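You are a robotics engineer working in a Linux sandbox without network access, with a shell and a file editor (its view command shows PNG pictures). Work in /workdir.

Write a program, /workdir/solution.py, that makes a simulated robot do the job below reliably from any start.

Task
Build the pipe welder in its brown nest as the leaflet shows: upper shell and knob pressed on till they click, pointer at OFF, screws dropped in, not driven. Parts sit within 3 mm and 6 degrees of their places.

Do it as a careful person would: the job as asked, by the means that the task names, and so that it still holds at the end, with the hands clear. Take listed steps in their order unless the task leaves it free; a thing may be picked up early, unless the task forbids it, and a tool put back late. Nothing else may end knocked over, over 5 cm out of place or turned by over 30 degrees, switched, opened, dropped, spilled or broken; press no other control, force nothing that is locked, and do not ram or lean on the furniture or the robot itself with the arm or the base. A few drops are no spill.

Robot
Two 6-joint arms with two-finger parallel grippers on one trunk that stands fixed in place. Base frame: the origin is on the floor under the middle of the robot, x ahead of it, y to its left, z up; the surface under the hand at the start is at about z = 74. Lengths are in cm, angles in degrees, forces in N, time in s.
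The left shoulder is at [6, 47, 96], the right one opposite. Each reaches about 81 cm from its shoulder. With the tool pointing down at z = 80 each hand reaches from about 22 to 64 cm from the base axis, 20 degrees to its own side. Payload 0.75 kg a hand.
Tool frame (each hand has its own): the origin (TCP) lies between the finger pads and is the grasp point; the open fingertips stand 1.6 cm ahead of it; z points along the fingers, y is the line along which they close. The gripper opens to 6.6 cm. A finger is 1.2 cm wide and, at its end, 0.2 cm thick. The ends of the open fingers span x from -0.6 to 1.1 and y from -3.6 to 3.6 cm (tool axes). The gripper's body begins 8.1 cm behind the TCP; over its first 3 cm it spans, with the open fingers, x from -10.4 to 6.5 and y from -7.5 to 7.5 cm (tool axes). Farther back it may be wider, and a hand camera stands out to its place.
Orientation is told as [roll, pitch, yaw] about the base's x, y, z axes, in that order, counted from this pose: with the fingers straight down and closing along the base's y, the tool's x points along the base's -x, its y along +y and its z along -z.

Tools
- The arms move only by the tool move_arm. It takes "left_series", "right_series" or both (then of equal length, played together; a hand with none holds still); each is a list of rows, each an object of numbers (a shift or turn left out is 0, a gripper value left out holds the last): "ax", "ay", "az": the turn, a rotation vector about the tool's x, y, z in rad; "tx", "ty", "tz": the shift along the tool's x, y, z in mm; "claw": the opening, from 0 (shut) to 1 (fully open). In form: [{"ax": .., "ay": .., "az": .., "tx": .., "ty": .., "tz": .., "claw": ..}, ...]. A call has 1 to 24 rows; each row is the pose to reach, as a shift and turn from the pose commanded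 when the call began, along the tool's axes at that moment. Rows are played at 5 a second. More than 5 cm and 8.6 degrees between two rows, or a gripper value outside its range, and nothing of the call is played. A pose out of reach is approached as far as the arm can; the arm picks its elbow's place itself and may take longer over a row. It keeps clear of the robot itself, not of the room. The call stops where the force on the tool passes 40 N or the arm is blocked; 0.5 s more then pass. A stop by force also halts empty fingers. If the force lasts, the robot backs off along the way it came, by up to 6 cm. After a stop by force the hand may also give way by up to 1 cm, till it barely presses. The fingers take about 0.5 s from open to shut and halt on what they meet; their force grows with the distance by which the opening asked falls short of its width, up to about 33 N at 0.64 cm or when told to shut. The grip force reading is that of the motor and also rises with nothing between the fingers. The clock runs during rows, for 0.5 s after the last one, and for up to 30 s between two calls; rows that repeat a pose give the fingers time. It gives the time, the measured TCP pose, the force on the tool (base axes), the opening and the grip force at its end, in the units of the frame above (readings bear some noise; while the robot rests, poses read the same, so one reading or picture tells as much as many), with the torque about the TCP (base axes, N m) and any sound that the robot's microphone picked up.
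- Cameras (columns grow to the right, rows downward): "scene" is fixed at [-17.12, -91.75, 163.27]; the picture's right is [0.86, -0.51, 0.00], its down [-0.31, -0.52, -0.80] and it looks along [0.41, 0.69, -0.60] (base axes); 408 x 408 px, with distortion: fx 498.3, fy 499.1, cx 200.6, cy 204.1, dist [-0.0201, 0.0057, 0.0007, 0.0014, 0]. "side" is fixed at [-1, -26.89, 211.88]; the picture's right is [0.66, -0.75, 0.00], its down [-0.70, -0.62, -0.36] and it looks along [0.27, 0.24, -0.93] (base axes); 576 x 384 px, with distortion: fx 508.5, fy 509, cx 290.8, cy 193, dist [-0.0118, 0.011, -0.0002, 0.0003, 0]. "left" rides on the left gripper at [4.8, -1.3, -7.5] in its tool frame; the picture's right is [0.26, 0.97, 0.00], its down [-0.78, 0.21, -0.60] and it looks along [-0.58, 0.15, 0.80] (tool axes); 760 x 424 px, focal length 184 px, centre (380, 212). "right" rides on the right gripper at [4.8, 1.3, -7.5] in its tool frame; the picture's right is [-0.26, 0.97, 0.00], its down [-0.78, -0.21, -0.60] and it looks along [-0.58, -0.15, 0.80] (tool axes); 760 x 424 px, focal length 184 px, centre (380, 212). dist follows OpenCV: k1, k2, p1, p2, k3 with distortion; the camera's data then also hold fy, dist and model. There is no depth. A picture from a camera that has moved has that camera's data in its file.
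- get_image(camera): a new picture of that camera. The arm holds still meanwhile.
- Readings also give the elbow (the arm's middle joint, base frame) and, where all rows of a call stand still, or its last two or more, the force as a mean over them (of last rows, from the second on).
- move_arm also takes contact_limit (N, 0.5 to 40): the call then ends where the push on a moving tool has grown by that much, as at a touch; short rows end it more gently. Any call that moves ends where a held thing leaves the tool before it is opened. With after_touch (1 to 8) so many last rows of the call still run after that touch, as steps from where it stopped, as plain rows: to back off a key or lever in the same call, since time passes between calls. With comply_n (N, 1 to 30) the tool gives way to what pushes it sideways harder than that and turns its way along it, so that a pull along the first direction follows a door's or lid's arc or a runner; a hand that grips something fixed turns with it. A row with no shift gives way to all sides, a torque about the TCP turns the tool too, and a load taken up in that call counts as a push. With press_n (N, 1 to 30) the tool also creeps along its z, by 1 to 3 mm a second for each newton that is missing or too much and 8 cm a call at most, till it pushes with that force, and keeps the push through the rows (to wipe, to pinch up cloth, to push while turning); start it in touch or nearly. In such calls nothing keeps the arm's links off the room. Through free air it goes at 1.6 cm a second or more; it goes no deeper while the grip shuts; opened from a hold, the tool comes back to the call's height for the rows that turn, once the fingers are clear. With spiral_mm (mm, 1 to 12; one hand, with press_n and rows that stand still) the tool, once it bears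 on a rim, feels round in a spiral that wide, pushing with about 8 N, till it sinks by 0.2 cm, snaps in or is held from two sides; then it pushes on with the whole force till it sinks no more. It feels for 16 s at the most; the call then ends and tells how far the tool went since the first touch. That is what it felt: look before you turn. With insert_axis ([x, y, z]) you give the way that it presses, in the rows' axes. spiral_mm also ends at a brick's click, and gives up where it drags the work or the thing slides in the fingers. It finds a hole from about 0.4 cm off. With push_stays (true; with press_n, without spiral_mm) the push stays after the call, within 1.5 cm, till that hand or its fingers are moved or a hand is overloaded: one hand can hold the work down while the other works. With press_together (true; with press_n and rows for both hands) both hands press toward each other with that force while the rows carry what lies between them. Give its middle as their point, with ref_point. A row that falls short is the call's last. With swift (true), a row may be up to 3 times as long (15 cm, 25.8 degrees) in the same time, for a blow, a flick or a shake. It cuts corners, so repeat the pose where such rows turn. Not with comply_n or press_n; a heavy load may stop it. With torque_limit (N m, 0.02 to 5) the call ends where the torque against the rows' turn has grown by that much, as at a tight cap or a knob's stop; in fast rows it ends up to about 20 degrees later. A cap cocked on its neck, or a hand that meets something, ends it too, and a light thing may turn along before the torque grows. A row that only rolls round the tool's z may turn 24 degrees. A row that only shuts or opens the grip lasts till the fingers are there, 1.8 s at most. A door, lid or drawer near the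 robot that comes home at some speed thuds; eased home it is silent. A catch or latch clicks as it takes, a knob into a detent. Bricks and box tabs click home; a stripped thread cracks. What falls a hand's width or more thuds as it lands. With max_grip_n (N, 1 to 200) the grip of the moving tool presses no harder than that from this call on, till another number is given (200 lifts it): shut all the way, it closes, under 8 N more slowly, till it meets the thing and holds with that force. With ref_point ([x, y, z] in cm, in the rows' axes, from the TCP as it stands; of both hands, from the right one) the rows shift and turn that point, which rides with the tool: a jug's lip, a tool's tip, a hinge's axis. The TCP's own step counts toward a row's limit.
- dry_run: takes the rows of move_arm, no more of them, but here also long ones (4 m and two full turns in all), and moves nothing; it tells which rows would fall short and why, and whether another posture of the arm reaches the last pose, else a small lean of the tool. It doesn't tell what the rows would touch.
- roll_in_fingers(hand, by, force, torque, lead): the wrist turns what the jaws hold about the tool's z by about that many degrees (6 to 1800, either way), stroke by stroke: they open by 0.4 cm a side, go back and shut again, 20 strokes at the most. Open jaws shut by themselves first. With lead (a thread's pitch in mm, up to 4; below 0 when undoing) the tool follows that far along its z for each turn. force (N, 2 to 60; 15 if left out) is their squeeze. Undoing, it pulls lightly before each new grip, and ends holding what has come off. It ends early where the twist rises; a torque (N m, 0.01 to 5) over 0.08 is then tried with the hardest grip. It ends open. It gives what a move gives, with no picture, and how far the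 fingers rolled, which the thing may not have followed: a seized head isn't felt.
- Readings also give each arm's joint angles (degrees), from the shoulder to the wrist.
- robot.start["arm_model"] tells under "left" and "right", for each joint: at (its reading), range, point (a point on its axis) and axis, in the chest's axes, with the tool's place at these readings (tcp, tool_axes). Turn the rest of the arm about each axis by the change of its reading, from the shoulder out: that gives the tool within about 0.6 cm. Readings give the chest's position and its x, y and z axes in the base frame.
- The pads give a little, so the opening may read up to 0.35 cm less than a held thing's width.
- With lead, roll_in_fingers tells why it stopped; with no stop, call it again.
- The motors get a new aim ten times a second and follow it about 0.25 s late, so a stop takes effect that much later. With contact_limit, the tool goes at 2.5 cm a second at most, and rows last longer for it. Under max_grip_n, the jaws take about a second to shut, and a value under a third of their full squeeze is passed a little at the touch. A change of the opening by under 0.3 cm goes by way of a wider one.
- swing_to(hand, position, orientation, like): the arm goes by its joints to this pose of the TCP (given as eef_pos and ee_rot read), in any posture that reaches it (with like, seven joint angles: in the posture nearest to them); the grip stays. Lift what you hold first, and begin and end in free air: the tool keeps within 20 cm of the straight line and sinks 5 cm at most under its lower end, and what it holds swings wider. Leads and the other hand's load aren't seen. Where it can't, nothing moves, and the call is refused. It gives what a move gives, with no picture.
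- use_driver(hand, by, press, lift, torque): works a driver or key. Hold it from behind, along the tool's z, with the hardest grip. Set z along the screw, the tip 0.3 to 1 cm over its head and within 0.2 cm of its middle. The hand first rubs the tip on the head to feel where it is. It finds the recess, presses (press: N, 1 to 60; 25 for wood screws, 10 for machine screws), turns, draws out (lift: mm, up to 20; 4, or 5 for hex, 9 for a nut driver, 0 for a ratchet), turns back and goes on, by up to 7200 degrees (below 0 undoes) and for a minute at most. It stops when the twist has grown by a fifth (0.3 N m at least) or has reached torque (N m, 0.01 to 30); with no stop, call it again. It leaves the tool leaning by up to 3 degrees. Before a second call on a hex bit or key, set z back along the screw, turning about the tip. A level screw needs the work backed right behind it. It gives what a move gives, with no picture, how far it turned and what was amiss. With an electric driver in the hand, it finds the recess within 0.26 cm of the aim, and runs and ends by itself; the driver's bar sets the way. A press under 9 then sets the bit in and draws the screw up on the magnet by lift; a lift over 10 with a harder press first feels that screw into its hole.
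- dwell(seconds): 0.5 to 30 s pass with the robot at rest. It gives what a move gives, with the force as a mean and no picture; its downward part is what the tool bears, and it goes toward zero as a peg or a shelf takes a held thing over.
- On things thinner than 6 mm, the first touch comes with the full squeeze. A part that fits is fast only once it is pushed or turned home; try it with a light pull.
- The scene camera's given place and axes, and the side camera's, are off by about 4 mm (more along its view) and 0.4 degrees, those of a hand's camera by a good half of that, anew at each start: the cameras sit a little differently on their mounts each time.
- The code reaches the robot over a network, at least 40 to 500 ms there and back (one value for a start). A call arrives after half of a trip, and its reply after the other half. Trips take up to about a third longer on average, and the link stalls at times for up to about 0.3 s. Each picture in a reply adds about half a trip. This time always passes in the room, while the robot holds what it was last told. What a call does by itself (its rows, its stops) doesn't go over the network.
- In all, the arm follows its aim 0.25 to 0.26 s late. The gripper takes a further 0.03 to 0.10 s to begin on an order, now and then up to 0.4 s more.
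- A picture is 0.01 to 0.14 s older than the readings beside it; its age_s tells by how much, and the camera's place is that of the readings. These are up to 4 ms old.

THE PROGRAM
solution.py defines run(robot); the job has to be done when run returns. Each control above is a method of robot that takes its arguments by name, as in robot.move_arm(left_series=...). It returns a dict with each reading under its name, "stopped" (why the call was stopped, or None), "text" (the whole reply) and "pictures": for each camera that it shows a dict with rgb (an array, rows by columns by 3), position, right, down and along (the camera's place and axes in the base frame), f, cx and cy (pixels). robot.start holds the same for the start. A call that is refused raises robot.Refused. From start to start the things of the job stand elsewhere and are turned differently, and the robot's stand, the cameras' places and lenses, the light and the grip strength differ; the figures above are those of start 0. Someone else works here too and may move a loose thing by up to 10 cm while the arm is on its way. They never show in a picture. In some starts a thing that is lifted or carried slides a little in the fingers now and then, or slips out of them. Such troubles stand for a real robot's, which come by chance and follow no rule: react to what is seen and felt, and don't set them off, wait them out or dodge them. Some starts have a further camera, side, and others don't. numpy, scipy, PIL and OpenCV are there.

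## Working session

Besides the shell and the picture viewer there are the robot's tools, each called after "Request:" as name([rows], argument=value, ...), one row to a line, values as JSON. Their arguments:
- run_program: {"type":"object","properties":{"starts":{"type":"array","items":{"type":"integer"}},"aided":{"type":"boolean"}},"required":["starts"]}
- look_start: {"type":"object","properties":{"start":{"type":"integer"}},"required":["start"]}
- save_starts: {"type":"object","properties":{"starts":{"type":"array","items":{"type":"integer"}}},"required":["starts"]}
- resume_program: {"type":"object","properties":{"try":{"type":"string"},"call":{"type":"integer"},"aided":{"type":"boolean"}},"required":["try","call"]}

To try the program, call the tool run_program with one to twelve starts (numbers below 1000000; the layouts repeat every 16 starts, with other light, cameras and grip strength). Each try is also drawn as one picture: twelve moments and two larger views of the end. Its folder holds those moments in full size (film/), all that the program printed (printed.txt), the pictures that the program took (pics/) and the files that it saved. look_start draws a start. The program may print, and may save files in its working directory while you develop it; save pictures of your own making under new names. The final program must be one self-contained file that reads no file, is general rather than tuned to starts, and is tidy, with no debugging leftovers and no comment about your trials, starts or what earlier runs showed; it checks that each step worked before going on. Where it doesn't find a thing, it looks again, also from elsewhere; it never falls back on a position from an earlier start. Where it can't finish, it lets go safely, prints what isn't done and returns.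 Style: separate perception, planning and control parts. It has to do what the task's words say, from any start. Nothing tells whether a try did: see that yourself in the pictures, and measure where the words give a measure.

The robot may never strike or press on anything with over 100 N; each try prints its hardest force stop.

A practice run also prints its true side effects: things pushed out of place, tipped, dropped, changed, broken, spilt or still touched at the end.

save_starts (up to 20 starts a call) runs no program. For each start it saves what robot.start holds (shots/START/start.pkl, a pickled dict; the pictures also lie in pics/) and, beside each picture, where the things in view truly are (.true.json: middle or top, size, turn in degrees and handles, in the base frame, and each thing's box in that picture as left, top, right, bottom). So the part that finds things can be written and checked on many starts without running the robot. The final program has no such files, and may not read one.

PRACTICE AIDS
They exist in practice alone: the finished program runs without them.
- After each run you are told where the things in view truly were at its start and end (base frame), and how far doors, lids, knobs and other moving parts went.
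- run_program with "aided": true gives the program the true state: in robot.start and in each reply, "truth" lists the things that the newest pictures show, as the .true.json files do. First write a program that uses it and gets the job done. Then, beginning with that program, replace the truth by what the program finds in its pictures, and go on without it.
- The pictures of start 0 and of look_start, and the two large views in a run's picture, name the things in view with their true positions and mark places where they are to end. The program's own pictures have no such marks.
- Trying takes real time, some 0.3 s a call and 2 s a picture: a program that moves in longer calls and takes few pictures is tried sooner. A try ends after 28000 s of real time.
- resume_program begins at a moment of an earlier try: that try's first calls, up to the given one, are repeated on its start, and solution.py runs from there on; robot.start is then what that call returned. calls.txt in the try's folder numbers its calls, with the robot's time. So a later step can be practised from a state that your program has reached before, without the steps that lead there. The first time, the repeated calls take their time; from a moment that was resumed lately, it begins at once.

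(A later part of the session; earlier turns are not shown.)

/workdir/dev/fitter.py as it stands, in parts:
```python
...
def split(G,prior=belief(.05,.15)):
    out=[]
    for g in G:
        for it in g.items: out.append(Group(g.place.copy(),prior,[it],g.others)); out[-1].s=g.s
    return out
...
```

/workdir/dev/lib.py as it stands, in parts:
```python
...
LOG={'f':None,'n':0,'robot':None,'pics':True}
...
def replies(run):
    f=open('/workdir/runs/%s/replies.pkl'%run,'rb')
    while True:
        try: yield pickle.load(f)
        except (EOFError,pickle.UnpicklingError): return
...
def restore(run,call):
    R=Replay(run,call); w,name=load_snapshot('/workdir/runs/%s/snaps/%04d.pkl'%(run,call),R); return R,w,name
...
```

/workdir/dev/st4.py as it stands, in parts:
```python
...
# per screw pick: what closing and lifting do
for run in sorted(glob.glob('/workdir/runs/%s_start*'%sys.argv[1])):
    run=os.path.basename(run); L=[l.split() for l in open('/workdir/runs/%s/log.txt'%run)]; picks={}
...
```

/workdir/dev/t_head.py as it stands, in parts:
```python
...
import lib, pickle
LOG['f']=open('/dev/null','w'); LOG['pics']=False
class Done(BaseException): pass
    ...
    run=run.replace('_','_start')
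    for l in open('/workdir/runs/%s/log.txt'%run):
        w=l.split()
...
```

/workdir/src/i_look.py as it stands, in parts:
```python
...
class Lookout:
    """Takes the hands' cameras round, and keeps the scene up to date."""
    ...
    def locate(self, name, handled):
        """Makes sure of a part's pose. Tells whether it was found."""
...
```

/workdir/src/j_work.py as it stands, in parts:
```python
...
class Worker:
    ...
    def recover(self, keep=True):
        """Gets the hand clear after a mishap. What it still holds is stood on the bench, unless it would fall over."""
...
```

```bash
cd /workdir && cat /tmp/sc.py; cat dev/lib.py | sed -n '1,200p'
```

```text
import sys; sys.path.insert(0,'/workdir/dev')
from lib import *
for a in sys.argv[1:]:
    run=a.replace('_','_start'); n=-1; seen={}; s=int(a.split('_')[1]); S=inverse(station_pose(s))
    for k,kw,o in replies(run):
        if o is None: continue
        n+=1
        t=o.get('truth'); t=t['things'] if isinstance(t,dict) else t or []
        for x in t:
            if x['name']=='shell screw' and x['tilt']>60: seen.setdefault(tuple(apply(S,x['centre']).round(0)),[]).append((n,x['tilt'],round(x['centre'][2]-74,1)))
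    print(a,[(tuple(map(float,k)),v[0],v[-1][0]) for k,v in seen.items() if len(v)>8])
"""exec all src modules into one namespace"""
import os
os.environ.setdefault('OPENBLAS_NUM_THREADS','1')
import re,glob,pickle,sys,time,json
for _f in sorted(glob.glob(os.environ.get('SRC','/workdir/src')+'/*.py')): exec(compile(open(_f).read(),_f,'exec'),globals())
np.set_printoptions(precision=3,suppress=True,linewidth=200)
def tile(ims,w):
    ims=list(ims)
    while len(ims)%w: ims.append(ims[0]*0)
    return np.vstack([np.hstack(ims[i:i+w]) for i in range(0,len(ims),w)])
def label(im,t,y=16): return cv2.putText(np.ascontiguousarray(im),str(t),(4,y),0,.5,(255,0,255),1,cv2.LINE_AA)
def save(im,f='a'): cv2.imwrite(f'/workdir/v/{f}.png',np.ascontiguousarray(im[...,::-1]))
def Kmat(v): return np.array([[v.focal[0],0,v.centre[0]],[0,v.focal[1],v.centre[1]],[0,0,1]])
def ortho(v,frame,x0,x1,y0,y1,z,S,grid=True):
    """plane z of frame; image right = +x, up = +y"""
    o=apply(frame,[x0,y1,z]); H=Kmat(v)@v.camera[:3,:3].T@np.c_[frame[:3,0]/S,-frame[:3,1]/S,o-v.eye]
    im=cv2.warpPerspective(v.rgb,H,(int((x1-x0)*S),int((y1-y0)*S)),flags=cv2.INTER_CUBIC|cv2.WARP_INVERSE_MAP)
    return gridded(im,x0,x1,y0,y1,S) if grid else im
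def gridded(im,x0,x1,y0,y1,S):
    im=np.ascontiguousarray(im)
    for x in range(int(np.ceil(x0)),int(x1)+1):
        cv2.putText(im,str(x),(int((x-x0)*S)-5,12),0,.4,(255,0,255),1)
        for y in range(int(np.ceil(y0)),int(y1)+1): cv2.drawMarker(im,(int(round((x-x0)*S)),int(round((y1-y)*S))),(0,0,255),0,5)
    for y in range(int(np.ceil(y0)),int(y1)+1): cv2.putText(im,str(y),(0,int((y1-y)*S)+4),0,.4,(255,0,255),1)
    return im
def crop(v,c,half,n,pts=(),gamma=1.0):
    """virtual camera aimed at c; pts = list of (world points, colour)"""
    a=np.asarray(c)-v.eye; D=length(a); a=a/D; r=unit(-v.camera[:3,0]+a*(a@v.camera[:3,0])); d=np.cross(a,r); f=n/2*D/half
    K=np.array([[f,0,n/2],[0,f,n/2],[0,0,1]]); B=np.c_[r,d,a]
    im=cv2.warpPerspective(v.rgb,Kmat(v)@v.camera[:3,:3].T@B@np.linalg.inv(K),(n,n),flags=cv2.INTER_CUBIC|cv2.WARP_INVERSE_MAP)
    if gamma!=1: im=(255*(im/255.)**gamma).astype(np.uint8)
    for P,col in pts:
        if not len(P): continue
        u=(np.asarray(P)-v.eye)@B@K.T; u=u[:,:2]/u[:,2:]
        for x,y in u:
            if 0<=x<n and 0<=y<n: cv2.circle(im,(int(x*16),int(y*16)),12,col,-1,cv2.LINE_AA,4)
    return im
def edgepts(v,solid,place,others=None,spacing=1.5): return apply(place,Outline(v,solid,place,others,spacing).points)
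def overlay(v,items,s=2):
    im=cv2.resize(v.rgb,None,fx=s,fy=s,interpolation=cv2.INTER_CUBIC)
    for P,col in items:
        if len(P):
            for x,y in (v.project(P)+.5)*s-.5:
                if abs(x)<5000 and abs(y)<5000: cv2.circle(im,(int(x*16),int(y*16)),10,col,-1,cv2.LINE_AA,4)
    return im[::-1,::-1].copy()
def truth(s):
    T={}
    for f in glob.glob(f'/workdir/shots/{s%16}/pics/*.true.json'):
        for t in json.load(open(f))['things']: T[t['name']]=t
    return T
def goff(s): return np.array(truth(s)['mica shield']['centre'])-[58.4,-33,76]
def startof(s): return pickle.load(open(f'/workdir/shots/{s}/start.pkl','rb'))
def rot_rpy(rpy): return Rotation.from_euler('xyz',rpy,degrees=True).as_matrix()@np.diag([-1.,1,-1])
def tool_of(r,h): return pose(r[h+'_eef_pos'],rot_rpy(r[h+'_ee_rot']))
def data012(s): return pickle.load(open(f'/workdir/runs/012_start{s}/data.pkl','rb'))
def zoom(im,x0,x1,y0,y1,S,gamma=1.,step=10):
    """raw pixel crop with tick labels"""
    c=cv2.resize(im[y0:y1,x0:x1],None,fx=S,fy=S,interpolation=cv2.INTER_CUBIC)
    c=np.ascontiguousarray((255*(c/255.)**gamma).astype(np.uint8))
    for x in range(-(-x0//step)*step,x1,step):
        cv2.putText(c,str(x),(int((x-x0+.5)*S)-10,10),0,.35,(255,0,255),1)
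        for y in range(-(-y0//step)*step,y1,step): cv2.circle(c,(int((x-x0+.5)*S),int((y-y0+.5)*S)),1,(255,0,255),-1)
    for y in range(-(-y0//step)*step,y1,step): cv2.putText(c,str(y),(0,int((y-y0+.5)*S)+4),0,.35,(255,0,255),1)
    return c
def mask_fingers(v,cam,gap,grow=3):
    t=View({'rgb':v.rgb,'f':v.focal[0],'cx':380,'cy':212,'right':[1,0,0],'down':[0,1,0],'along':[0,0,1],'position':[0,0,0]},cam)
    m=np.zeros(v.rgb.shape[:2],np.uint8)
    for q in t.project(fingers(gap).faces): cv2.fillConvexPoly(m,np.rint(q*8).astype(np.int32),1,8,3)
    m[362:]=1; v.hidden=cv2.dilate(m,np.ones((2*grow+1,2*grow+1),np.uint8))
def handeye(shots,h):
    """shots = [(pic,reading)] -> nominal, corrected camera-in-tool"""
    from fitter import Group,bundle
    cam=[inverse(tool_of(r,h))@View(p).camera for p,r in shots]
    c=pose(np.median([k[:3,3] for k in cam],0),nearest_rotation(sum(k[:3,:3] for k in cam))); items=[]
    for p,r in shots:
        gap=round(r[h+'_finger_gap'],2)
        if gap<.5: continue
        v=View(p,shifted(c,-c[:3,3])); v.hidden[335:]=1; items.append((v,gap))
    g=Group(pose(),belief([.2,.2,.45],.15,c),items)
    bundle(lambda P,a:fingers(a).at(*-c[:3,3]),{},[],[g],(25,18,12,8,4,2),6.,rim=True,verbose=False)
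    return c,inverse(g.place@pose(-c[:3,3]))@shifted(c,-c[:3,3])
def station_pose(s): return flat_pose(*(goff(s)+[44.2,2,74]),-90)
def views(s,name=None):
    T,res=pickle.load(open(f'/tmp/views{s}.pkl','rb')); return [v for n,h,v in res if name is None or n.startswith(name)]
def showfit(v,fit,s=1):
    p=apply(fit.place,fit.outline.points); return label(overlay(v,[(p[fit.weights<.4],(255,0,0)),(p[fit.weights>=.4],(0,0,255))],s),'%.2f %d'%(fit.support,fit.count))
def best_views(V,c,n,maxd=30,elev=(0,90)):
    L=[]
    for v in V:
        d=np.asarray(c)-v.eye; e=np.degrees(np.arcsin(-unit(d)[2]))
        if v.local(c)[2]>2 and v.usable(v.project(c)+np.array([[0,0],[12,0],[-12,0],[0,12],[0,-12]])).all() and length(d)<maxd and elev[0]<=e<=elev[1]: L.append((length(d)*unit(v.local(c))[2],v))
    L.sort(key=lambda x:x[0]); return [v for _,v in L[:n]]
def scan_truth(s):
    T=pickle.load(open(f'/tmp/views{s}.pkl','rb'))[0]; return T if isinstance(T,dict) else {t['name']:t for t in T}
def part_pose(s,name):
    t=truth(s)[name]; return flat_pose(t['centre'][0],t['centre'][1],t['foot_top_z'][0],t['yaw'])
def median_ortho(V,F,x0,x1,y0,y1,z,S,minel=40):
    acc=0;W=0
    xs,ys=np.meshgrid(x0+np.arange(int((x1-x0)*S))/S,y1-np.arange(int((y1-y0)*S))/S); P=apply(F,np.stack([xs,ys,0*xs+z],-1))
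    for v in V:
        px=v.project(P); d=P-v.eye; D=np.linalg.norm(d,axis=-1); el=-d[...,2]/D
        w=(v.usable(px)&(v.local(P)[...,2]>1))*(el**2/D*10)**8
        im=cv2.remap(v.rgb,px.astype(np.float32),None,cv2.INTER_CUBIC).astype(float); acc=acc+im*w[...,None]; W=W+w
    return gridded((acc/np.maximum(W,1e-30)[...,None]).clip(0,255).astype(np.uint8),x0,x1,y0,y1,S)
def true_place(t,name):
    """pose from a truth entry (tilt direction unknown -> flat)"""
    k=KINDS[name]; p=flat_pose(*t['centre'],t['yaw'])
    return p@pose([0,0,-t['size'][2]/2])
def true_scene(s):
    sc=Scene(station_pose(s)); T=truth(s)
    for n in KINDS:
        if n in T and KINDS[n].home is None: sc.places[n]=true_place(T[n],n)
    if 'leaflet' in T: t=T['leaflet']; sc.leaflet=flat_pose(*t['centre'][:2],74,t['yaw'])@pose([0,-9.65,0])
    return sc
class FakeRobot:
    def __init__(s,k): s.start=startof(k)
LOG={'f':None,'n':0,'robot':None,'pics':True}
def _fmt(a):
    if isinstance(a,np.ndarray):
        if a.shape==(6,): return '[%s|%s]'%(' '.join('%.1f'%(10*x) for x in a[:3]),' '.join('%.1f'%np.degrees(x) for x in a[3:]))
        return '['+' '.join('%.2f'%x for x in a.ravel())+']'
    return '%.2f'%a if isinstance(a,float) else str(a)
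def state(L): return "(%.1f %.1f %.1f F%.0f)" % (*(10 * about_z(np.pi / 2) @ (-L.miss() - L.kind.entry * UP)), L.arm.force[2])
class _P(pickle.Pickler):
    def persistent_id(s,o): return 'robot' if isinstance(o,(Spy,Replay)) else None
class _U(pickle.Unpickler):
    def persistent_load(s,p): return s.robot
def load_snapshot(f,robot):
    u=_U(open(f,'rb')); u.robot=robot; return u.load()
def note(*a,view=None,fit=None,screw=None,snapshot=None):
    if LOG['f'] is None: LOG['f']=open('log.txt','w')
    tag=''; im=None
    if snapshot is not None and LOG.get('record'):
        os.makedirs('snaps',exist_ok=True); _P(open('snaps/%04d.pkl'%LOG.get('calls',0),'wb')).dump(snapshot)
    if fit is not None and fit.count and LOG['pics']: im=fitpics(fit)[-1]
    if screw is not None and LOG['pics']:
        S=screw; im=crop(S.views[-1],apply(S.place,[0,0,1.1]),2.0,360,[([apply(S.place,S.HEAD)+S.head@S.axes,S.place[:3,3]+S.end@S.axes],(255,0,0))],.8)
    if im is not None:
        LOG['n']+=1; tag='#%d'%LOG['n']; os.makedirs('fits',exist_ok=True); cv2.imwrite('fits/%03d.jpg'%LOG['n'],label(im,tag+' '+' '.join(map(_fmt,a[:3])))[...,::-1])
    print('%d c%d'%(LOG.get('clock',0),LOG.get('calls',0)),*map(_fmt,a),tag,file=LOG['f'],flush=True)
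class Spy:
    """robot wrapper that keeps the clock and the truth, and records the replies"""
    def __init__(s,r): s.r=r; s.start=r.start; s.Refused=r.Refused; s.truth={}; s.all=[]; s.rec=open('replies.pkl','wb'); pickle.dump(('start',{},dict(r.start)),s.rec); LOG['record']=True
    def __getattr__(s,k):
        f=getattr(s.r,k)
        def g(*a,**kw):
            try: o=f(*a,**kw)
            except s.Refused as e:
                note('REFUSED',k,str(e)[:200]); pickle.dump((k,kw,None),s.rec); raise
            pickle.dump((k,kw,dict(o)),s.rec); s.rec.flush(); digest(s,o)
            return o
        return g
def digest(s,o):
    LOG['calls']=LOG.get('calls',0)+1; LOG['clock']=o.get('clock',LOG.get('clock',0))
    if o.get('truth'):
        t=o['truth']; s.all=t['things'] if isinstance(t,dict) else t; s.truth={x['name']:x for x in s.all}
    if o.get('stopped'): note('STOPPED',o['stopped'][:110])
    if o.get('heard'): note('SOUND',o['heard'])
def replies(run):
    f=open('/workdir/runs/%s/replies.pkl'%run,'rb')
    while True:
        try: yield pickle.load(f)
        except (EOFError,pickle.UnpicklingError): return
class Replay:
    """plays a run's recorded replies from a call on"""
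    class Refused(Exception): pass
    def __init__(s,run,call=0):
        s.it=replies(run); s.start=next(s.it)[2]; s.truth={}; s.all=[]; n=0
        while n<call: n+=next(s.it)[2] is not None
        LOG['calls']=call
    def __getattr__(s,k):
        if k.startswith('_'): raise AttributeError(k)
        def g(*a,**kw):
            kk,_,o=next(s.it)
            if kk!=k: raise SystemExit('replay diverged at %d: %s for %s'%(LOG['calls'],k,kk))
            if o is None: raise s.Refused()
            digest(s,o); return o
        return g
def restore(run,call):
    R=Replay(run,call); w,name=load_snapshot('/workdir/runs/%s/snaps/%04d.pkl'%(run,call),R); return R,w,name
def said(arm): return ' / '.join(l for l in arm.reply['text'].split('\n') if not l.startswith(('left_','right_','clock','chest','left joints','right joints')))
def dev_robot(robot):
    s=int(re.findall(r'start(\d+)',os.getcwd())[-1]); R=LOG['robot']=Spy(robot); dev_fill(R,s); return s,R
def dev_truth(R,sc,n,s):
    M=sc.station@inverse(station_pose(s)); seat=inverse(M)@sc.seat(n)
    t=R.truth.get(n) or (min((x for x in R.all if x['name']=='shell screw'),key=lambda x:length(x['centre']-apply(seat,KINDS[n].middle)),default=None) if n[:5]=='screw' else None)
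    if t: note('TRUTH',n,apply(inverse(seat),t['centre'])-KINDS[n].middle,'yaw',round(wrap(t['yaw']-yaw_of(seat),360/KINDS[n].turns)),'tilt',t['tilt'])
def dev_fill(R,s):
    """a resumed run's start lacks pictures and arm model"""
    R.start=st=dict(R.start); st['pictures']=dict(st.get('pictures') or {})
    for h in ('left','right'):
        if h not in st['pictures']: st['pictures'][h]=R.get_image(camera=h)['pictures'][h]
    for k in ('arm_model','chest position'):
        if k not in st: st[k]=startof(s%16)[k]

def fitpics(fit,n=360,dots=True):
    o=[];k=0
    for v,ol in fit.outlines:
        if len(ol)<6: continue
        p=apply(fit.place,ol.points); w=fit.weights[k:k+len(ol)]; k+=len(ol); c=(p.min(0)+p.max(0))/2
```

```bash
cd /workdir/dev && cat > t_lie.py <<'E'
from lib import *
import lib, pickle
LOG['f']=open('/dev/null','w'); LOG['pics']=False
class Done(BaseException): pass
out=[]; ctx={}
def take_stock(k,views,names,near=None,reach=0.0):
    R=ctx['R']; out.append(dict(run=ctx['run'],name=ctx['name'],scene=k.scene,views=views,near=near,truth=ctx['truth'],s=ctx['s']))
    raise Done
Lookout.take_stock=take_stock
for run in sorted(glob.glob('/workdir/runs/%s_start*'%sys.argv[1])):
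    run=os.path.basename(run); L=[l.split() for l in open('/workdir/runs/%s/log.txt'%run)]
    n=-1; lying=[]
    for k,kw,o in replies(run):
        if o is None: continue
        n+=1; t=o.get('truth'); t=t['things'] if isinstance(t,dict) else t or []
        lying+=[(n,np.array(x['centre']),x['yaw'],x['tilt']) for x in t if x['name']=='shell screw' and x['tilt']>30 and k=='get_image']
    seen=set()
    for w,prev in zip(L[1:],L):
        if len(w)>3 and w[2]=='ATTEMPT' and w[3]=='screw' and int(w[5])>0 and w[4] not in seen:
            c=int(w[1][1:]); T=[x for x in lying if c<x[0]<c+110]
            if not T: continue
            try:
                R,wk,name=restore(run,c); ctx.update(R=R,run=run+' c%d'%c,name=name,truth=T,s=int(run.split('start')[1]))
                if wk.upset: wk.recover()
                if wk.load is None: wk.lookout.locate(name,True)
            except Done: seen.add(w[4]); print(ctx['run'],name,len(out[-1]['views']),{(tuple(x[1]),x[2],x[3]) for x in T}.pop())
            except (Mishap,SystemExit,StopIteration) as e: pass
pickle.dump(out,open('/tmp/lie%s.pkl'%sys.argv[1],'wb'))
E
(SRC=/workdir/bak/src_031 timeout 500 python t_lie.py 031 2>&1 | tail -13 &
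SRC=/workdir/bak/src_029 timeout 500 python t_lie.py 029 2>&1 | tail -13; SRC=/workdir/bak/src_026 timeout 500 python t_lie.py 026 2>&1 | tail -13; wait) | sed 's/np.float64//g'; sed -n '/"screw"/,+3p' ../src/b_shapes.py | head -20; grep -n "STEEL" ../src/b_shapes.py | head
```

```text
031_start46 c419 screw 3 5 (((30.3), (-6.3), (74.2)), -5.0, 86)
031_start47 c424 screw 2 5 (((45.1), (-2.0), (79.0)), -145.0, 85)
031_start48 c394 screw 2 5 (((47.0), (2.4), (75.2)), -99.0, 86)
029_start44 c1179 screw 4 5 (((35.9), (-11.8), (74.7)), 94.0, 61)
029_start46 c1104 screw 4 5 (((33.6), (-13.5), (75.2)), -72.0, 86)
029_start46 c1299 screw 5 5 (((33.6), (-13.5), (75.2)), -72.0, 86)
029_start47 c945 screw 4 5 (((39.9), (-8.9), (75.2)), 117.0, 86)
029_start52 c1197 screw 3 5 (((42.2), (-0.8), (75.2)), -47.0, 86)
029_start55 c790 screw 4 5 (((39.8), (-7.6), (75.2)), -152.0, 86)
029_start55 c965 screw 5 5 (((39.8), (-7.6), (75.2)), -152.0, 86)
026_start32 c884 screw 3 5 (((35.0), (-0.8), (74.2)), 64.0, 86)
026_start32 c1134 screw 4 5 (((40.0), (-6.7), (75.2)), 158.0, 86)
026_start33 c688 screw 1 5 (((35.7), (-1.7), (75.2)), 152.0, 86)
026_start33 c898 screw 4 5 (((50.7), (-10.3), (74.5)), -132.0, 98)
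    "screw": lathe([(0.15, 0), (0.15, 2.5), (0.275, 2.5), (0.275, 2.62), (0.17, 2.72)], STEEL, 10),
}


        self.big, self.screw, self.stem = self.radius > 4, shape == "screw", shape.endswith("indicator")
        self.sure, self.stands = sure or entry - 0.35, home is None
        self.skin = self.shape.skin(0.5 if self.big else 0.2)
        self.colours = self.shape.main_colours()
KINDS.update({"screw %d" % (number + 1): Kind("screw", hole + (1.86,), 1.95, ROUND, [((0, 0, 2.56), 0, 0.55)],
                                              home=(3.5 * (number - 2), 13.52, 0.4), drop=0.7,
                                              bite=(-0.25, 0, -0.55))
              for number, hole in enumerate(SCREW_HOLES)})
6:BROWN, BENCH, STEEL = (142, 99, 79), (140, 160, 144), (195, 195, 195)
49:    return join([plate(NEST, BROWN, STEEL), plate(RACK, BROWN, STEEL), plate(REST, BROWN, STEEL),
125:    return join([prism(np.array(half + [(x, -y) for x, y in half[::-1]]), 1.0, 2.56, STEEL), flange,
127:                 block(7.17, 7.84, -1.59, 1.59, 3.36, 3.51, STEEL),
134:    return join([block(-0.99, 0.99, -1.48, 1.48, 0, 0.26, STEEL), block(-0.95, 0.95, -1.43, 0.25, 0.26, 1.45, STEEL),
182:    "screw": lathe([(0.15, 0), (0.15, 2.5), (0.275, 2.5), (0.275, 2.62), (0.17, 2.72)], STEEL, 10),
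```

```bash
cd /workdir; wc -l src/*.py; cat src/g_arm.py
```

```text
   227 src/a_geometry.py
   271 src/b_shapes.py
   269 src/c_vision.py
   130 src/d_scene.py
    47 src/da_station.py
   293 src/db_evidence.py
    94 src/dc_screw.py
   132 src/e_kinematics.py
    66 src/f_eye.py
   227 src/g_arm.py
   282 src/h_plan.py
   202 src/i_look.py
   608 src/j_work.py
    14 src/k_run.py
  2862 total


FULL_GAP = 6.6
TIP = np.array([TIP_X, 0.0, TIP_Z])


class Mishap(Exception):
    """A step can't go on as planned."""


class Arm:
    """Moves a hand to true poses, allowing for the sag and the friction of its joints."""

    def __init__(self, robot, side, sounds):
        self.robot, self.side, self.sounds = robot, side, sounds
        self.chain = Chain(robot.start["arm_model"][side], robot.start["chest position"])
        self.calibration = Calibration(self.chain)
        self._take(robot.start)
        self.camera = HandCamera(robot.start["pictures"][side], self.read_pose, self.calibration)
        self.heading = np.zeros(6)
        self.trim = np.zeros(3)
        self.aim, self.aim_lost = self._command(self.joints, self.heading), True

    def _take(self, reply):
        angles = Rotation.from_euler("xyz", reply[self.side + "_ee_rot"], degrees=True)
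        self.read_pose = pose(reply[self.side + "_eef_pos"], angles.as_matrix()) @ DOWN
        self.joints = self.chain.solve(self.read_pose)
        self.gap = reply[self.side + "_finger_gap"]
        self.force, self.grip = np.array(reply[self.side + "_contact_force"]), reply[self.side + "_grip_force"]
        self.reply = reply
        self.sounds += re.findall("snap|pop", str(reply.get("heard", "")))

    @property
    def tool(self):
        return self.calibration.tool(self.joints)

    def _slack(self, joints):
        """How far each joint sags from its command, and how far friction holds it to either side of that."""
        tool, points, _ = self.chain.frames(joints)
        outward = about_z(np.radians(joints[0]))[:, 0]
        elbow, wrist, hand = (np.array([points[2], points[3], tool[:3, 3]]) - points[0]) @ outward / 50
        sag = np.array([0, 0.38 * elbow + 0.66 * wrist + 0.33 * hand, 1.0 * (wrist - elbow) + 0.2 * (hand - elbow),
                        0, 0.6 * (hand - wrist) - 0.12, 0])
        return sag, np.array([0.17, 0.3, 0.25, 0.15, 0.28, 0.2]) + 0.45 * np.abs(sag)

    def _command(self, joints, heading):
        """The pose to command so that joints moving with a heading (-1 to 1 each) come to these angles."""
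        sag, friction = self._slack(joints)
        return shifted(self.chain.forward(joints - sag + heading * friction), self.trim)

    def _send(self, aims, gap=None, **options):
        """Plays commanded poses."""
        steps, last = [], self.aim
        for aim in aims:
            count = int(max(length(aim[:3, 3] - last[:3, 3]) / 4.8, angle_between(last, aim) / 8.3)) + 1
            steps += [blend(last, aim, (k + 1) / count) for k in range(count)]
            last = aim
        for first in range(0, len(steps), 24):
            rows = []
            for aim in steps[first:first + 24]:
                step = inverse(self.aim) @ aim
                rows.append(dict(zip(("tx", "ty", "tz", "ax", "ay", "az"),
                                     np.r_[10 * step[:3, 3], spin_vector(step)].tolist())))
                if gap is not None:
                    rows[-1]["claw"] = float(np.clip(gap / FULL_GAP, 0, 1))
            self._take(self.robot.move_arm(**{self.side + "_series": rows}, **options))
            self.aim = aim
            self.aim_lost |= "out of reach" in self.reply["text"]
            if self.reply["stopped"]:
                self.heading, self.trim, self.aim = np.zeros(6), np.zeros(3), self.read_pose
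                self.aim_lost = True
                raise Mishap(self.reply["stopped"])

    def _follow(self, path, gap=None, **options):
        """Leads the joints through a list of angles."""
        aims, last = [], self.joints
        for joints in path:
            self.heading = np.clip(self.heading + (joints - last) / 0.15, -1, 1)
            aims.append(self._command(joints, self.heading))
            last = joints
        self._send(aims, gap, **options)

    def _line(self, start, end, step):
        """The joints along a straight line of the tool; it slows down toward its end."""
        count = int(max(length(end[:3, 3] - start[:3, 3]) / step, angle_between(start, end) / 6)) + 1
        shares = np.r_[np.arange(1, count), count - 0.35, count] / count
        return [self.calibration.joints(blend(start, end, share)) for share in shares]

    def glide(self, *tools, step=2.0, gap=None, **options):
        """Moves in straight lines through tool poses, by about step cm in a row."""
        path, last = [], self.tool
        for tool in tools:
            path += self._line(last, tool, step)
            last = tool
        self._follow(path, gap, **options)

    def _swing(self, start, end):
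        """The joints along the way that turns them all evenly."""
        samples = [self.chain.forward(start + (end - start) * share) for share in np.linspace(0, 1, 9)]
        count = int(sum(max(length(b[:3, 3] - a[:3, 3]) / 4.0, angle_between(a, b) / 7.5)
                        for a, b in zip(samples, samples[1:]))) + 1
        return [start + (end - start) * share for share in np.r_[0.4, np.arange(1, count), count - 0.35, count] / count]

    def travel(self, tool, gap=None, cruise=0.0):
        """Moves through free air to a tool pose, crossing over with the fingertips no lower than a height."""
        if self.aim_lost:
            self.find_aim()
        self.trim = np.zeros(3)
        start = self.tool
        rise, over = (shifted(end, max(0.0, cruise - apply(end, TIP)[2]) * UP) for end in (start, tool))
        path = self._line(start, rise, 2.5)[:-2] + [self.calibration.joints(rise)]
        path += self._swing(path[-1], self.calibration.joints(over))
        if over[2, 3] > tool[2, 3] + 0.01:
            path += self._line(over, tool, 2.5)
        self._follow(path, gap)
        droop = tool[2, 3] - self.tool[2, 3]
        if self.aim_lost:
            self.find_aim()
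        elif droop > 0.2:
            self.trim = UP * min(droop, 1.0)

    def find_aim(self):
        """Gives the arm a known command again. The hand has to be in free air."""
        aim = self._command(self.joints, np.zeros(6))
        angles = Rotation.from_matrix((aim @ DOWN)[:3, :3]).as_euler("xyz", degrees=True)
        self.aim_lost = False
        try:
            self._take(self.robot.swing_to(hand=self.side, position=aim[:3, 3].tolist(), orientation=angles.tolist(),
                                           like=self.reply[self.side + "_joint angles"]))
            self.aim = aim
        except self.robot.Refused:
            pass

    def push(self, *shifts, gap=None, **options):
        """Shifts the command as it stands by each of some vectors in turn, one in a row."""
        self._send([shifted(self.aim, shift) for shift in shifts], gap, **options)

    def _swept(self, shift, point):
        """The command that shifts a point of the tool: sideways by the wrist alone, up or down by the arm."""
        wrist = apply(self.aim, [0, 0, -self.chain.hand])
        lever = apply(self.aim, point) - wrist
        return pose(wrist + shift * UP, spin(np.cross(UP, shift) / lever[2])) @ pose(-wrist) @ self.aim

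    def sweep(self, *shifts):
        """Takes the fingertips to each of some offsets in turn."""
        self._send([self._swept(shift, TIP) for shift in shifts])

    def lead(self, point, goal, stride, force, loose=0.0):
        """Takes a point of the tool straight up or down to a goal in short steps, steering it back onto that line.

        It stops where a force resists it, and isn't steered over the last stretch, as long as loose.
        Returns where the point last was without that force.
        """
        free, waits = apply(self.tool, point), 0
        sign = np.sign(goal[2] - free[2])
        for step in range(16):
            miss = goal - apply(self.tool, point)
            if -sign * self.force[2] > force or sign * miss[2] < 0.06:
                break
            free, steered = goal - miss, sign * miss[2] - loose
            aside = miss * [1, 1, 0] * (steered > 0)
            if length(aside) > (0.09 if steered < 0.25 else 0.22) and waits < 4:
                waits += 1
            else:
                aside = aside + sign * (stride * UP - 0.04 * self.axes_at(self.tool)[0] * (steered > 0))
            self._send([self._swept(aside, point)])
        return free

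    def rise(self, height, gap=None):
        """Lifts the hand straight up, gently at first."""
        start = self.tool
        lifts = [lift for lift in (0.15, 0.35, 0.6, 1.0, 1.6, 2.4, 3.5, 5.0, 7.0) if lift < height] + [height]
        self._follow([self.calibration.joints(shifted(start, lift * UP)) for lift in lifts], gap)

    def sink(self, depth, step=0.12):
        """Lowers the command of a hand that last moved down."""
        count = int(abs(depth) / step) + 1
        self.push(*[-UP * depth * (k + 1) / count for k in range(count)])

    def relax(self):
        """Stops pressing on what the hand touches, and creeping on, without lifting it."""
        eased = self._command(self.joints, np.zeros(6))
        share = min(1.0, (0.6 + 0.055 * max(self.force[2], 0)) / max(eased[2, 3] - self.aim[2, 3], 0.1))
        self.heading = self.heading * (1 - share)
        self._send([blend(self.aim, eased, share)])

    def axes_at(self, tool):
        """Outward from the shoulder, sideways and up, as rows."""
        return about_z(np.radians(self.chain.bearing(tool[:3, 3]))).T

    def home_in(self, tool, point=TIP, across=0.08, along=0.12, tries=4, gap=None, clear=0.0):
        """Brings a point of the tool to its place in a pose, always arriving from the same side.

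        clear lengthens the straight way down. Returns what is left of the way.
        """
        outward, sideways, _ = self.axes_at(tool)
        side = sideways * (-1 if self.side == "right" else 1)
        for attempt in range(tries):
            run_up = shifted(tool, (0.9 + clear) * UP - 0.35 * outward + 0.35 * side)
            path = self._line(self.tool, run_up, 1.5)[:-1]
            path[-1] = self.calibration.joints(run_up)
            path += [self.calibration.joints(shifted(tool, lift * UP + short * (side - outward)))
                     for lift, short in ((0.8 + clear, 0.1), (0.65 + clear, 0), (0.35 + clear / 3, 0), (0.12, 0), (0, 0))]
            self._follow(path, gap)
            miss = apply(tool, point) - apply(self.tool, point)
            if self.force[2] > 5.5:
                self.trim = self.trim + max(miss[2], 0.15) * UP
            elif length(miss[:2]) < across and abs(miss[2]) < along:
                break
            else:
                self.trim = self.trim + np.clip(miss, -1, 1) / (1 + 0.55 * attempt)
        return miss

    def set_gap(self, gap, **options):
        self._send([self.aim], gap, **options)

    def close(self, gap, gently):
        """Grips. A gentle start lets the part settle between the fingers."""
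        for options in [{"max_grip_n": 7}, {"max_grip_n": 200}] if gently else [{}]:
            self.set_gap(gap, **options)

    def look(self):
        """A view from the hand's camera."""
        reply = self.robot.get_image(camera=self.side)
        self.sounds += re.findall("snap|pop", str(reply.get("heard", "")))
        picture = reply["pictures"][self.side]
        return picture, self.camera.view(picture, self.gap)
```

```bash
cd /workdir; sed -n 1,330p src/j_work.py
```

```text
# ======================================================================================
# The job: handling the parts
# ======================================================================================

SCREW_SQUEEZE = 12.0
SCREW_GAP = 1.6
TOUCH = 4.5
HARDEST_PRESS = 13.0
ATTEMPTS = 10


class Load:
    """A part in a hand. held is its pose in the tool's frame, goal the pose that it is to take.

    pinch: the part's point between the fingertips. twist: the turn about its axis with which it is set down.
    """

    def __init__(self, name, move, held):
        self.name, self.kind, self.move, self.arm = name, KINDS[name], move, move.arm
        self.held, self.pinch, self.support = held, apply(inverse(held), TIP), 0.0
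        self.goal, self.twist, self.views, self.tries, self.mishaps = move.goal, pose(), [], 0, 0
        self.least_gap = max(self.arm.gap - 0.4, self.arm.gap / 2)

    def refine(self, view, scene):
        """Finds the part's pose in the tool's frame anew, as it may have slid or turned."""
        self.check_hold()
        if self.kind.stem and self.tries:
            self._refine_by_ends(view)
        elif not self.kind.stem:
            self._refine_by_edges(view, scene.backdrop([self.name], apply(view.tool, TIP)))

    def _refine_by_ends(self, view):
        self.views = self.views[-1:] + [view]
        if len(self.views) == 2:
            sight = StemSight(self.views, view.tool @ self.held, self.kind)
            note("rod", self.arm.gap, sight.head, sight.end, sight.end_noise, screw=sight)
            self.held = inverse(view.tool) @ sight.pose(0.06, 0.2, view.tool[:3, 1])

    def _refine_by_edges(self, view, others):
        """One picture hardly tells depth, so a pose leaves the last one only by turning, or by sliding one way."""
        def fit_from(pitch=0, x=0, z=0, doubts=(0.05, 3.0, 0.05)):
            start, expected = (view.tool @ shifted(pitched(held, pitch), (x, 0, z)) for held in (self.held, pinched))
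            prior = belief([doubts[0], 0.03, doubts[2]], [1.2, doubts[1], 1.2], view.tool)
            return Fit([view], self.kind.shape, start, carried(prior, start[:3, 3] - apply(view.tool, TIP)), others,
                       (6, 4, 3, 2), 3.0 if self.kind.big else 2.0, expected)

        hidden, view.hidden = view.hidden, view.bare
        pinched = shifted(self.held, TIP - apply(self.held, self.pinch))
        fit = first = fit_from() if self.support else fit_from(doubts=(0.07, 2.0, 0.15))
        if fit.support < max(0.92 * self.support, 0.3):
            fits = [fit_from(pitch=pitch, doubts=(doubt, 5, doubt)) for size, doubt in ((7, 0.07), (16, 0.15), (28, 0.2))
                    for pitch in (-size, size)]
            fits += [fit_from(x=x, doubts=(0.2, 2, 0.04)) for x in (-0.4, 0.4)]
            fits += [fit_from(z=z, doubts=(0.04, 2, 0.2)) for z in (-0.3, 0.3, 0.7)]
            other = max(fits, key=lambda found: found.support)
            fit = other if other.support > fit.support * (1.06 if self.kind.big else 1.17) + 0.02 else fit
        view.hidden = hidden
        note("held", self.name, "%.2f" % fit.support, fit.count, difference(self.held, inverse(view.tool) @ fit.place), "" if fit is first else "other %.2f" % first.support, fit=fit)
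        self.held = inverse(view.tool) @ fit.place
        if fit is not first or not self.support:
            self.pinch = apply(inverse(self.held), TIP)
        self.support = max(fit.support, 0.95 * self.support)

    def is_held(self):
        return self.arm.gap > self.least_gap

    def check_hold(self):
        if not self.is_held():
            raise Mishap("the %s slipped out" % self.name)

    def hanging(self):
        """How far the part reaches below the fingertips."""
        return apply(self.arm.tool, TIP)[2] - apply(self.place(), self.kind.skin)[:, 2].min()

    def place(self):
        return self.arm.tool @ self.held

    def miss(self):
        return apply(self.goal, self.kind.nose) - apply(self.place(), self.kind.nose)

    def height(self):
        return -self.miss()[2]

    def bearing(self):
        """The force with which the part bears on something, friction in the joints included."""
        return self.arm.force[2] + self.kind.weight

    def entered(self):
        return self.height() < self.kind.sure + 0.07

    def touched_at(self, height):
        """Corrects the part's depth before the camera by the height at which it met its seat's rim."""
        excess = height - self.kind.entry - 0.06 * bool(self.kind.slant)
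        sight = (apply(self.held, self.kind.nose) - self.arm.camera.mount[:3, 3]) * [1, 0, 1]
        if abs(excess) < 0.35 and not self.kind.big:
            self.held = shifted(self.held, -0.6 * excess * sight / (self.arm.tool[2, :3] @ sight))
            self.pinch = apply(inverse(self.held), TIP)

    def sides(self):
        """The level directions along and across the fingers' closing; the second one flips from try to try."""
        across = unit(self.tool_at(0)[:3, 1] * [1, 1, 0])
        return across, np.cross(UP, across) * (-1) ** self.tries

    def hand(self):
        """The tool's pose in the frame of the goal."""
        return inverse(self.held)

    def tool_at(self, height):
        """The tool's pose that holds the part at a height over its goal."""
        return shifted(self.goal, height * UP) @ self.hand()

    def landing(self):
        """The pose in which the part comes down. A part without a chamfer comes with one edge first."""
        along = self.sides()[1]
        tipping = np.r_[0.1 * along + 0.05 * UP, np.radians(self.kind.slant) * np.cross(along, UP)]
        return nudged(self.goal, tipping) if self.kind.slant else self.goal

    def lower(self, height, force, stride=0.4):
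        """Goes down to a height over the goal, or till the part bears on something with a force."""
        for step in range(12):
            way = self.height() - height
            if way < 0.04 or self.bearing() > force:
                break
            self.arm.sink(min(way + 0.05, stride), 0.14)


class HeldScrew(Load):
    """A screw, held by its head. The head stays put between the fingers, but the shank may swing.

    misses: where its tip has met the shell, counted from the hole.
    """

    OFFSETS = np.array(list(itertools.product(np.arange(-0.24, 0.25, 0.03), np.arange(-0.45, 0.46, 0.03))))

    def __init__(self, name, move, held):
        super().__init__(name, move, held)
        self.misses, self.touches = [], 0

    def is_held(self):
        return self.arm.grip > 1.5

    def refine(self, view, scene):
        self.check_hold()
        sight = ScrewSight([view], view.tool @ self.held)
        self.held = inverse(view.tool) @ sight.pose(0.005, 0.3, view.tool[:3, 1])
        note("rod", self.arm.gap, sight.end, sight.clarity, lean_of(self.place()), screw=sight)

    def hand(self):
        """The hand stays turned as planned, even if the screw hangs askew."""
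        planned = self.move.grasp.hand
        return shifted(planned, -apply(planned @ self.held, self.kind.nose))

    def head(self):
        return apply(self.place(), RodSight.HEAD)

    def ray(self, tool):
        """The way in which the camera sees the tip with the tool in a pose, scaled to fall by one."""
        ray = tool[:3, :3] @ (self.held[:3, 3] - self.arm.camera.mount[:3, 3])
        return ray / -ray[2]

    def draw_out(self):
        """Lifts the screw out of its hole in the rack without canting it."""
        head = self.head()
        self.arm.rise(0.4)
        self.arm.lead(apply(self.held, RodSight.HEAD), head + 1.3 * UP, 0.35, 11.0)
        if self.head()[2] < head[2] + 1.0 or not self.is_held():
            raise Mishap("the %s doesn't come out" % self.name)

    def landing(self):
        """Aims where the tip most likely finds the hole, after the misses so far."""
        def chance(tips, holes):
            return 0.8 * np.exp(-np.sum((tips - holes) ** 2, -1) / (2 * 0.11 ** 2))

        axes = np.array([self.sides()[0], np.cross(UP, self.sides()[0])])
        odds = (1 + np.sum((self.OFFSETS / [0.09, 0.16]) ** 2, 1)) ** -2
        for miss in self.misses:
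            odds = odds * (1 - chance(axes @ miss, self.OFFSETS))
        return shifted(self.goal, self.OFFSETS[(chance(self.OFFSETS[:, None], self.OFFSETS) @ odds).argmax()] @ axes)

    def entered(self):
        return self.height() < self.kind.entry - 0.4

    def come_down(self):
        """Lowers the tip into the hole, or onto the shell beside it. Returns where it arrived."""
        landing, tip = shifted(self.landing(), self.kind.entry * UP), self.held[:3, 3]
        self.arm.home_in(shifted(landing, 0.5 * UP) @ self.hand(), tip, 0.15, 0.2, 3)
        touch = self.arm.lead(tip, landing[:3, 3] - 0.55 * UP, 0.17, TOUCH, 0.62)
        return np.r_[touch[:2], self.place()[2, 3]]

    def missed(self, touch):
        """Notes a miss, and corrects how deep the screw sits by the height at which it met the shell."""
        self.misses.append(touch - self.goal[:3, 3])
        excess = self.height() - self.kind.entry + 0.07
        if abs(excess) > 0.35:
            return touch
        self.touches += 1
        depth = max(excess, -0.2) / (self.touches + 0.7)
        shift = depth * self.ray(self.arm.tool)
        self.held, self.misses = self.held @ pose(-depth * UP), [miss + shift for miss in self.misses]
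        return touch + shift

    def stand_over(self, tip, slack):
        """Brings the head over a point at which the tip is caught, if it is farther from there than some slack."""
        offset = (tip - self.head()) * [1, 1, 0]
        if length(offset) > slack:
            offset = offset * min(1.0, 0.8 / length(offset))
            self.arm.sweep(offset / 2, offset + 0.04 * unit(offset), offset)
        self.held = inverse(self.arm.tool) @ pointing(self.head(), tip)

    def is_in_hole(self, view, hole):
        """Whether a view shows the shank ending at a hole, and not going down past the shell."""
        head = apply(view.tool @ self.held, RodSight.HEAD)
        sight = ScrewSight([view], pointing(head, hole), RodSight.HEAD[2] - length(head - hole))
        note("hole", sight.end, sight.clarity, self.arm.gap, state(self), screw=sight)
        return sight.clarity > 0.3 and abs(sight.end[0]) < 0.25 and -0.32 < sight.end[1] < 0.2


class Worker:
    """Picks the parts up and sets them in."""

    def __init__(self, lookout):
        self.lookout, self.scene, self.arms = lookout, lookout.scene, lookout.arms
        self.load, self.upset, self.squeeze = None, False, 15.0
        self.failed, self.tamped = [], False

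    def approach(self, name, move):
        """Brings the open fingers round a part. Returns the pose that the tool should have."""
        arm, grasp, scene, kind, lookout = move.arm, move.grasp, self.scene, KINDS[name], self.lookout
        lookout.use(arm)
        scene.places[name] = move.start
        tool, judge = grasp.twisted(move.start, move.twist) @ grasp.hand, Judge(scene.relief([name]))
        gap = SCREW_GAP if kind.screw else judge.opening(tool, grasp.gap(move.twist))
        rise = apply(move.start, kind.skin)[:, 2].max() - apply(tool, finger_points(gap))[:, 2].min()
        arm.travel(shifted(tool, (rise + 0.8) * UP), max(gap, 2.5), CRUISE)
        view = lookout.look(arm)
        doubt = 0.06 if scene.at_home(name) else 0.09 if view.placed else 0.2
        tipping = 0.7 if lean_of(move.start) < 3 else 3.0
        fit = lookout.measure(name, [view], move.start, [doubt, doubt, 0.04 * tipping], [tipping, tipping, 2.5])
        if not scene.at_home(name) and fit.support < 0.35 and lookout.shows(name, view, fit.place) < 0.1:
            raise Mishap("the %s isn't where it was" % name)
        scene.places[name] = fit.place
        tool = arm.tool @ inverse(view.tool) @ grasp.twisted(fit.place, move.twist) @ grasp.hand
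        if kind.screw:
            arm.home_in(shifted(tool, 0.45 * UP), across=0.15, along=0.2, tries=3, gap=gap)
            arm.lead(TIP, apply(tool, TIP) + 0.04 * UP, 0.17, TOUCH + 1)
            arm.relax()
            miss = apply(tool, TIP) - apply(arm.tool, TIP)
        else:
            miss = arm.home_in(tool, across=0.12, gap=gap, clear=np.clip(rise - 0.5, 0, 1))
        note("near", name, gap, miss, arm.force[2])
        if length(miss[:2]) > 0.35 or miss[2] < -0.4:
            raise Mishap("the fingers don't get round the %s" % name)
        for step in range(3 if np.ptp(apply(fit.place, kind.skin)[:, 2]) < 0.7 else 0):
            if arm.force[2] < TOUCH:
                arm.sink(0.12)
        return tool

    def pick(self, name, move):
        """Takes a part up."""
        arm, grasp, kind = move.arm, move.grasp, KINDS[name]
        tool = self.approach(name, move)
        asked = np.clip(0.48 - 0.64 * SCREW_SQUEEZE / self.squeeze, 0.08, 0.2) if kind.screw else 0.0
        arm.close(asked, grasp.width > 0.6)
        held = inverse(arm.tool) @ tool @ inverse(grasp.hand)
        held = shifted(inverse(grasp.hand), (apply(held, apply(grasp.hand, TIP)) - TIP) * [1, 0, 1])
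        note("grip", name, arm.gap, arm.grip, arm.force[2])
        if not max(grasp.width - 0.45, 0.34 if kind.screw else 0.05) < arm.gap < grasp.width + 0.3:
            raise Mishap("the fingers missed the %s" % name)
        self.squeeze = max(self.squeeze, arm.grip)
        load = (HeldScrew if kind.screw else Load)(name, move, held)
        load.twist = inverse(self.target(load)) @ move.goal
        if kind.screw:
            load.draw_out()
            note("out", apply(arm.tool, TIP) - apply(tool, TIP), arm.force, arm.gap, arm.grip)
        arm.rise(2.0 if kind.screw else 3.5)
        self.load = load
        if not kind.screw:
            load.refine(self.lookout.look(arm, load), self.scene)

    def target(self, load):
        """The load's goal in the scene. Its own goal also allows for the arm's error."""
        return (self.scene.seat(load.name) if load.move.to_seat else load.move.goal) @ load.twist

    def is_reachable(self, load):
        """Whether the hand can bring a load to its goal, the way that it now sits in the fingers."""
        arm, tool = load.arm, load.tool_at(0)
        if not arm.chain.reaches(arm.chain.forward(arm.calibration.joints(tool)), 0.3):
            return False
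        if angle_between(load.held, inverse(load.move.grasp.hand)) < 4:
            return True
        judge = Judge(self.scene.relief([load.name]))
        return judge.relief.room(apply(tool, BODY_POINTS), 0.2) > 0 and judge.fingers_room(tool, arm.gap, 0.0) > -0.5

    def carry(self, load, height):
        """Brings a load over its goal, or over one that looks alike if it has turned in the fingers."""
        arm = load.arm
        for attempt in range(3):
            if not self.is_reachable(load):
                _, goal = Judge(self.scene.relief([load.name])).best(
                    arm, load.hand(), [load.goal @ twist for twist in load.kind.alike()], arm.gap, height, 0.35, 0.4)
                if goal is None:
                    break
                load.twist, load.goal = load.twist @ inverse(load.goal) @ goal, goal
            arm.travel(load.tool_at(height), None, CRUISE + load.hanging())
            self.sight(load)
            if self.is_reachable(load):
                return
        raise Mishap("the %s has turned in the fingers" % load.name)

    def sight(self, load):
        """Measures the load and its goal in one picture."""
        view = self.lookout.look(load.arm, load)
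        if load.move.to_seat and self.scene.seated:
            self.lookout.find_shell(view)
        if not load.kind.screw:
            load.refine(view, self.scene)
        load.goal = load.arm.tool @ inverse(view.tool) @ self.target(load)

    def set_down(self, load):
        """Stands a load on the bench."""
        load.arm.glide(load.tool_at(0.5), step=0.6)
        load.lower(-0.15, 5.0)
        self.scene.places[load.name] = self.target(load) @ inverse(load.goal) @ shifted(load.place(), -load.height() * UP)
        self.let_go(load)

    def let_go(self, load):
        """Opens the fingers as far as there is room, and lifts them clear."""
        arm, width, judge = load.arm, load.move.grasp.width, Judge(self.scene.relief([load.name]))
        tool = self.target(load) @ inverse(load.goal) @ arm.tool
        top = apply(load.place(), load.kind.skin)[:, 2].max()
```

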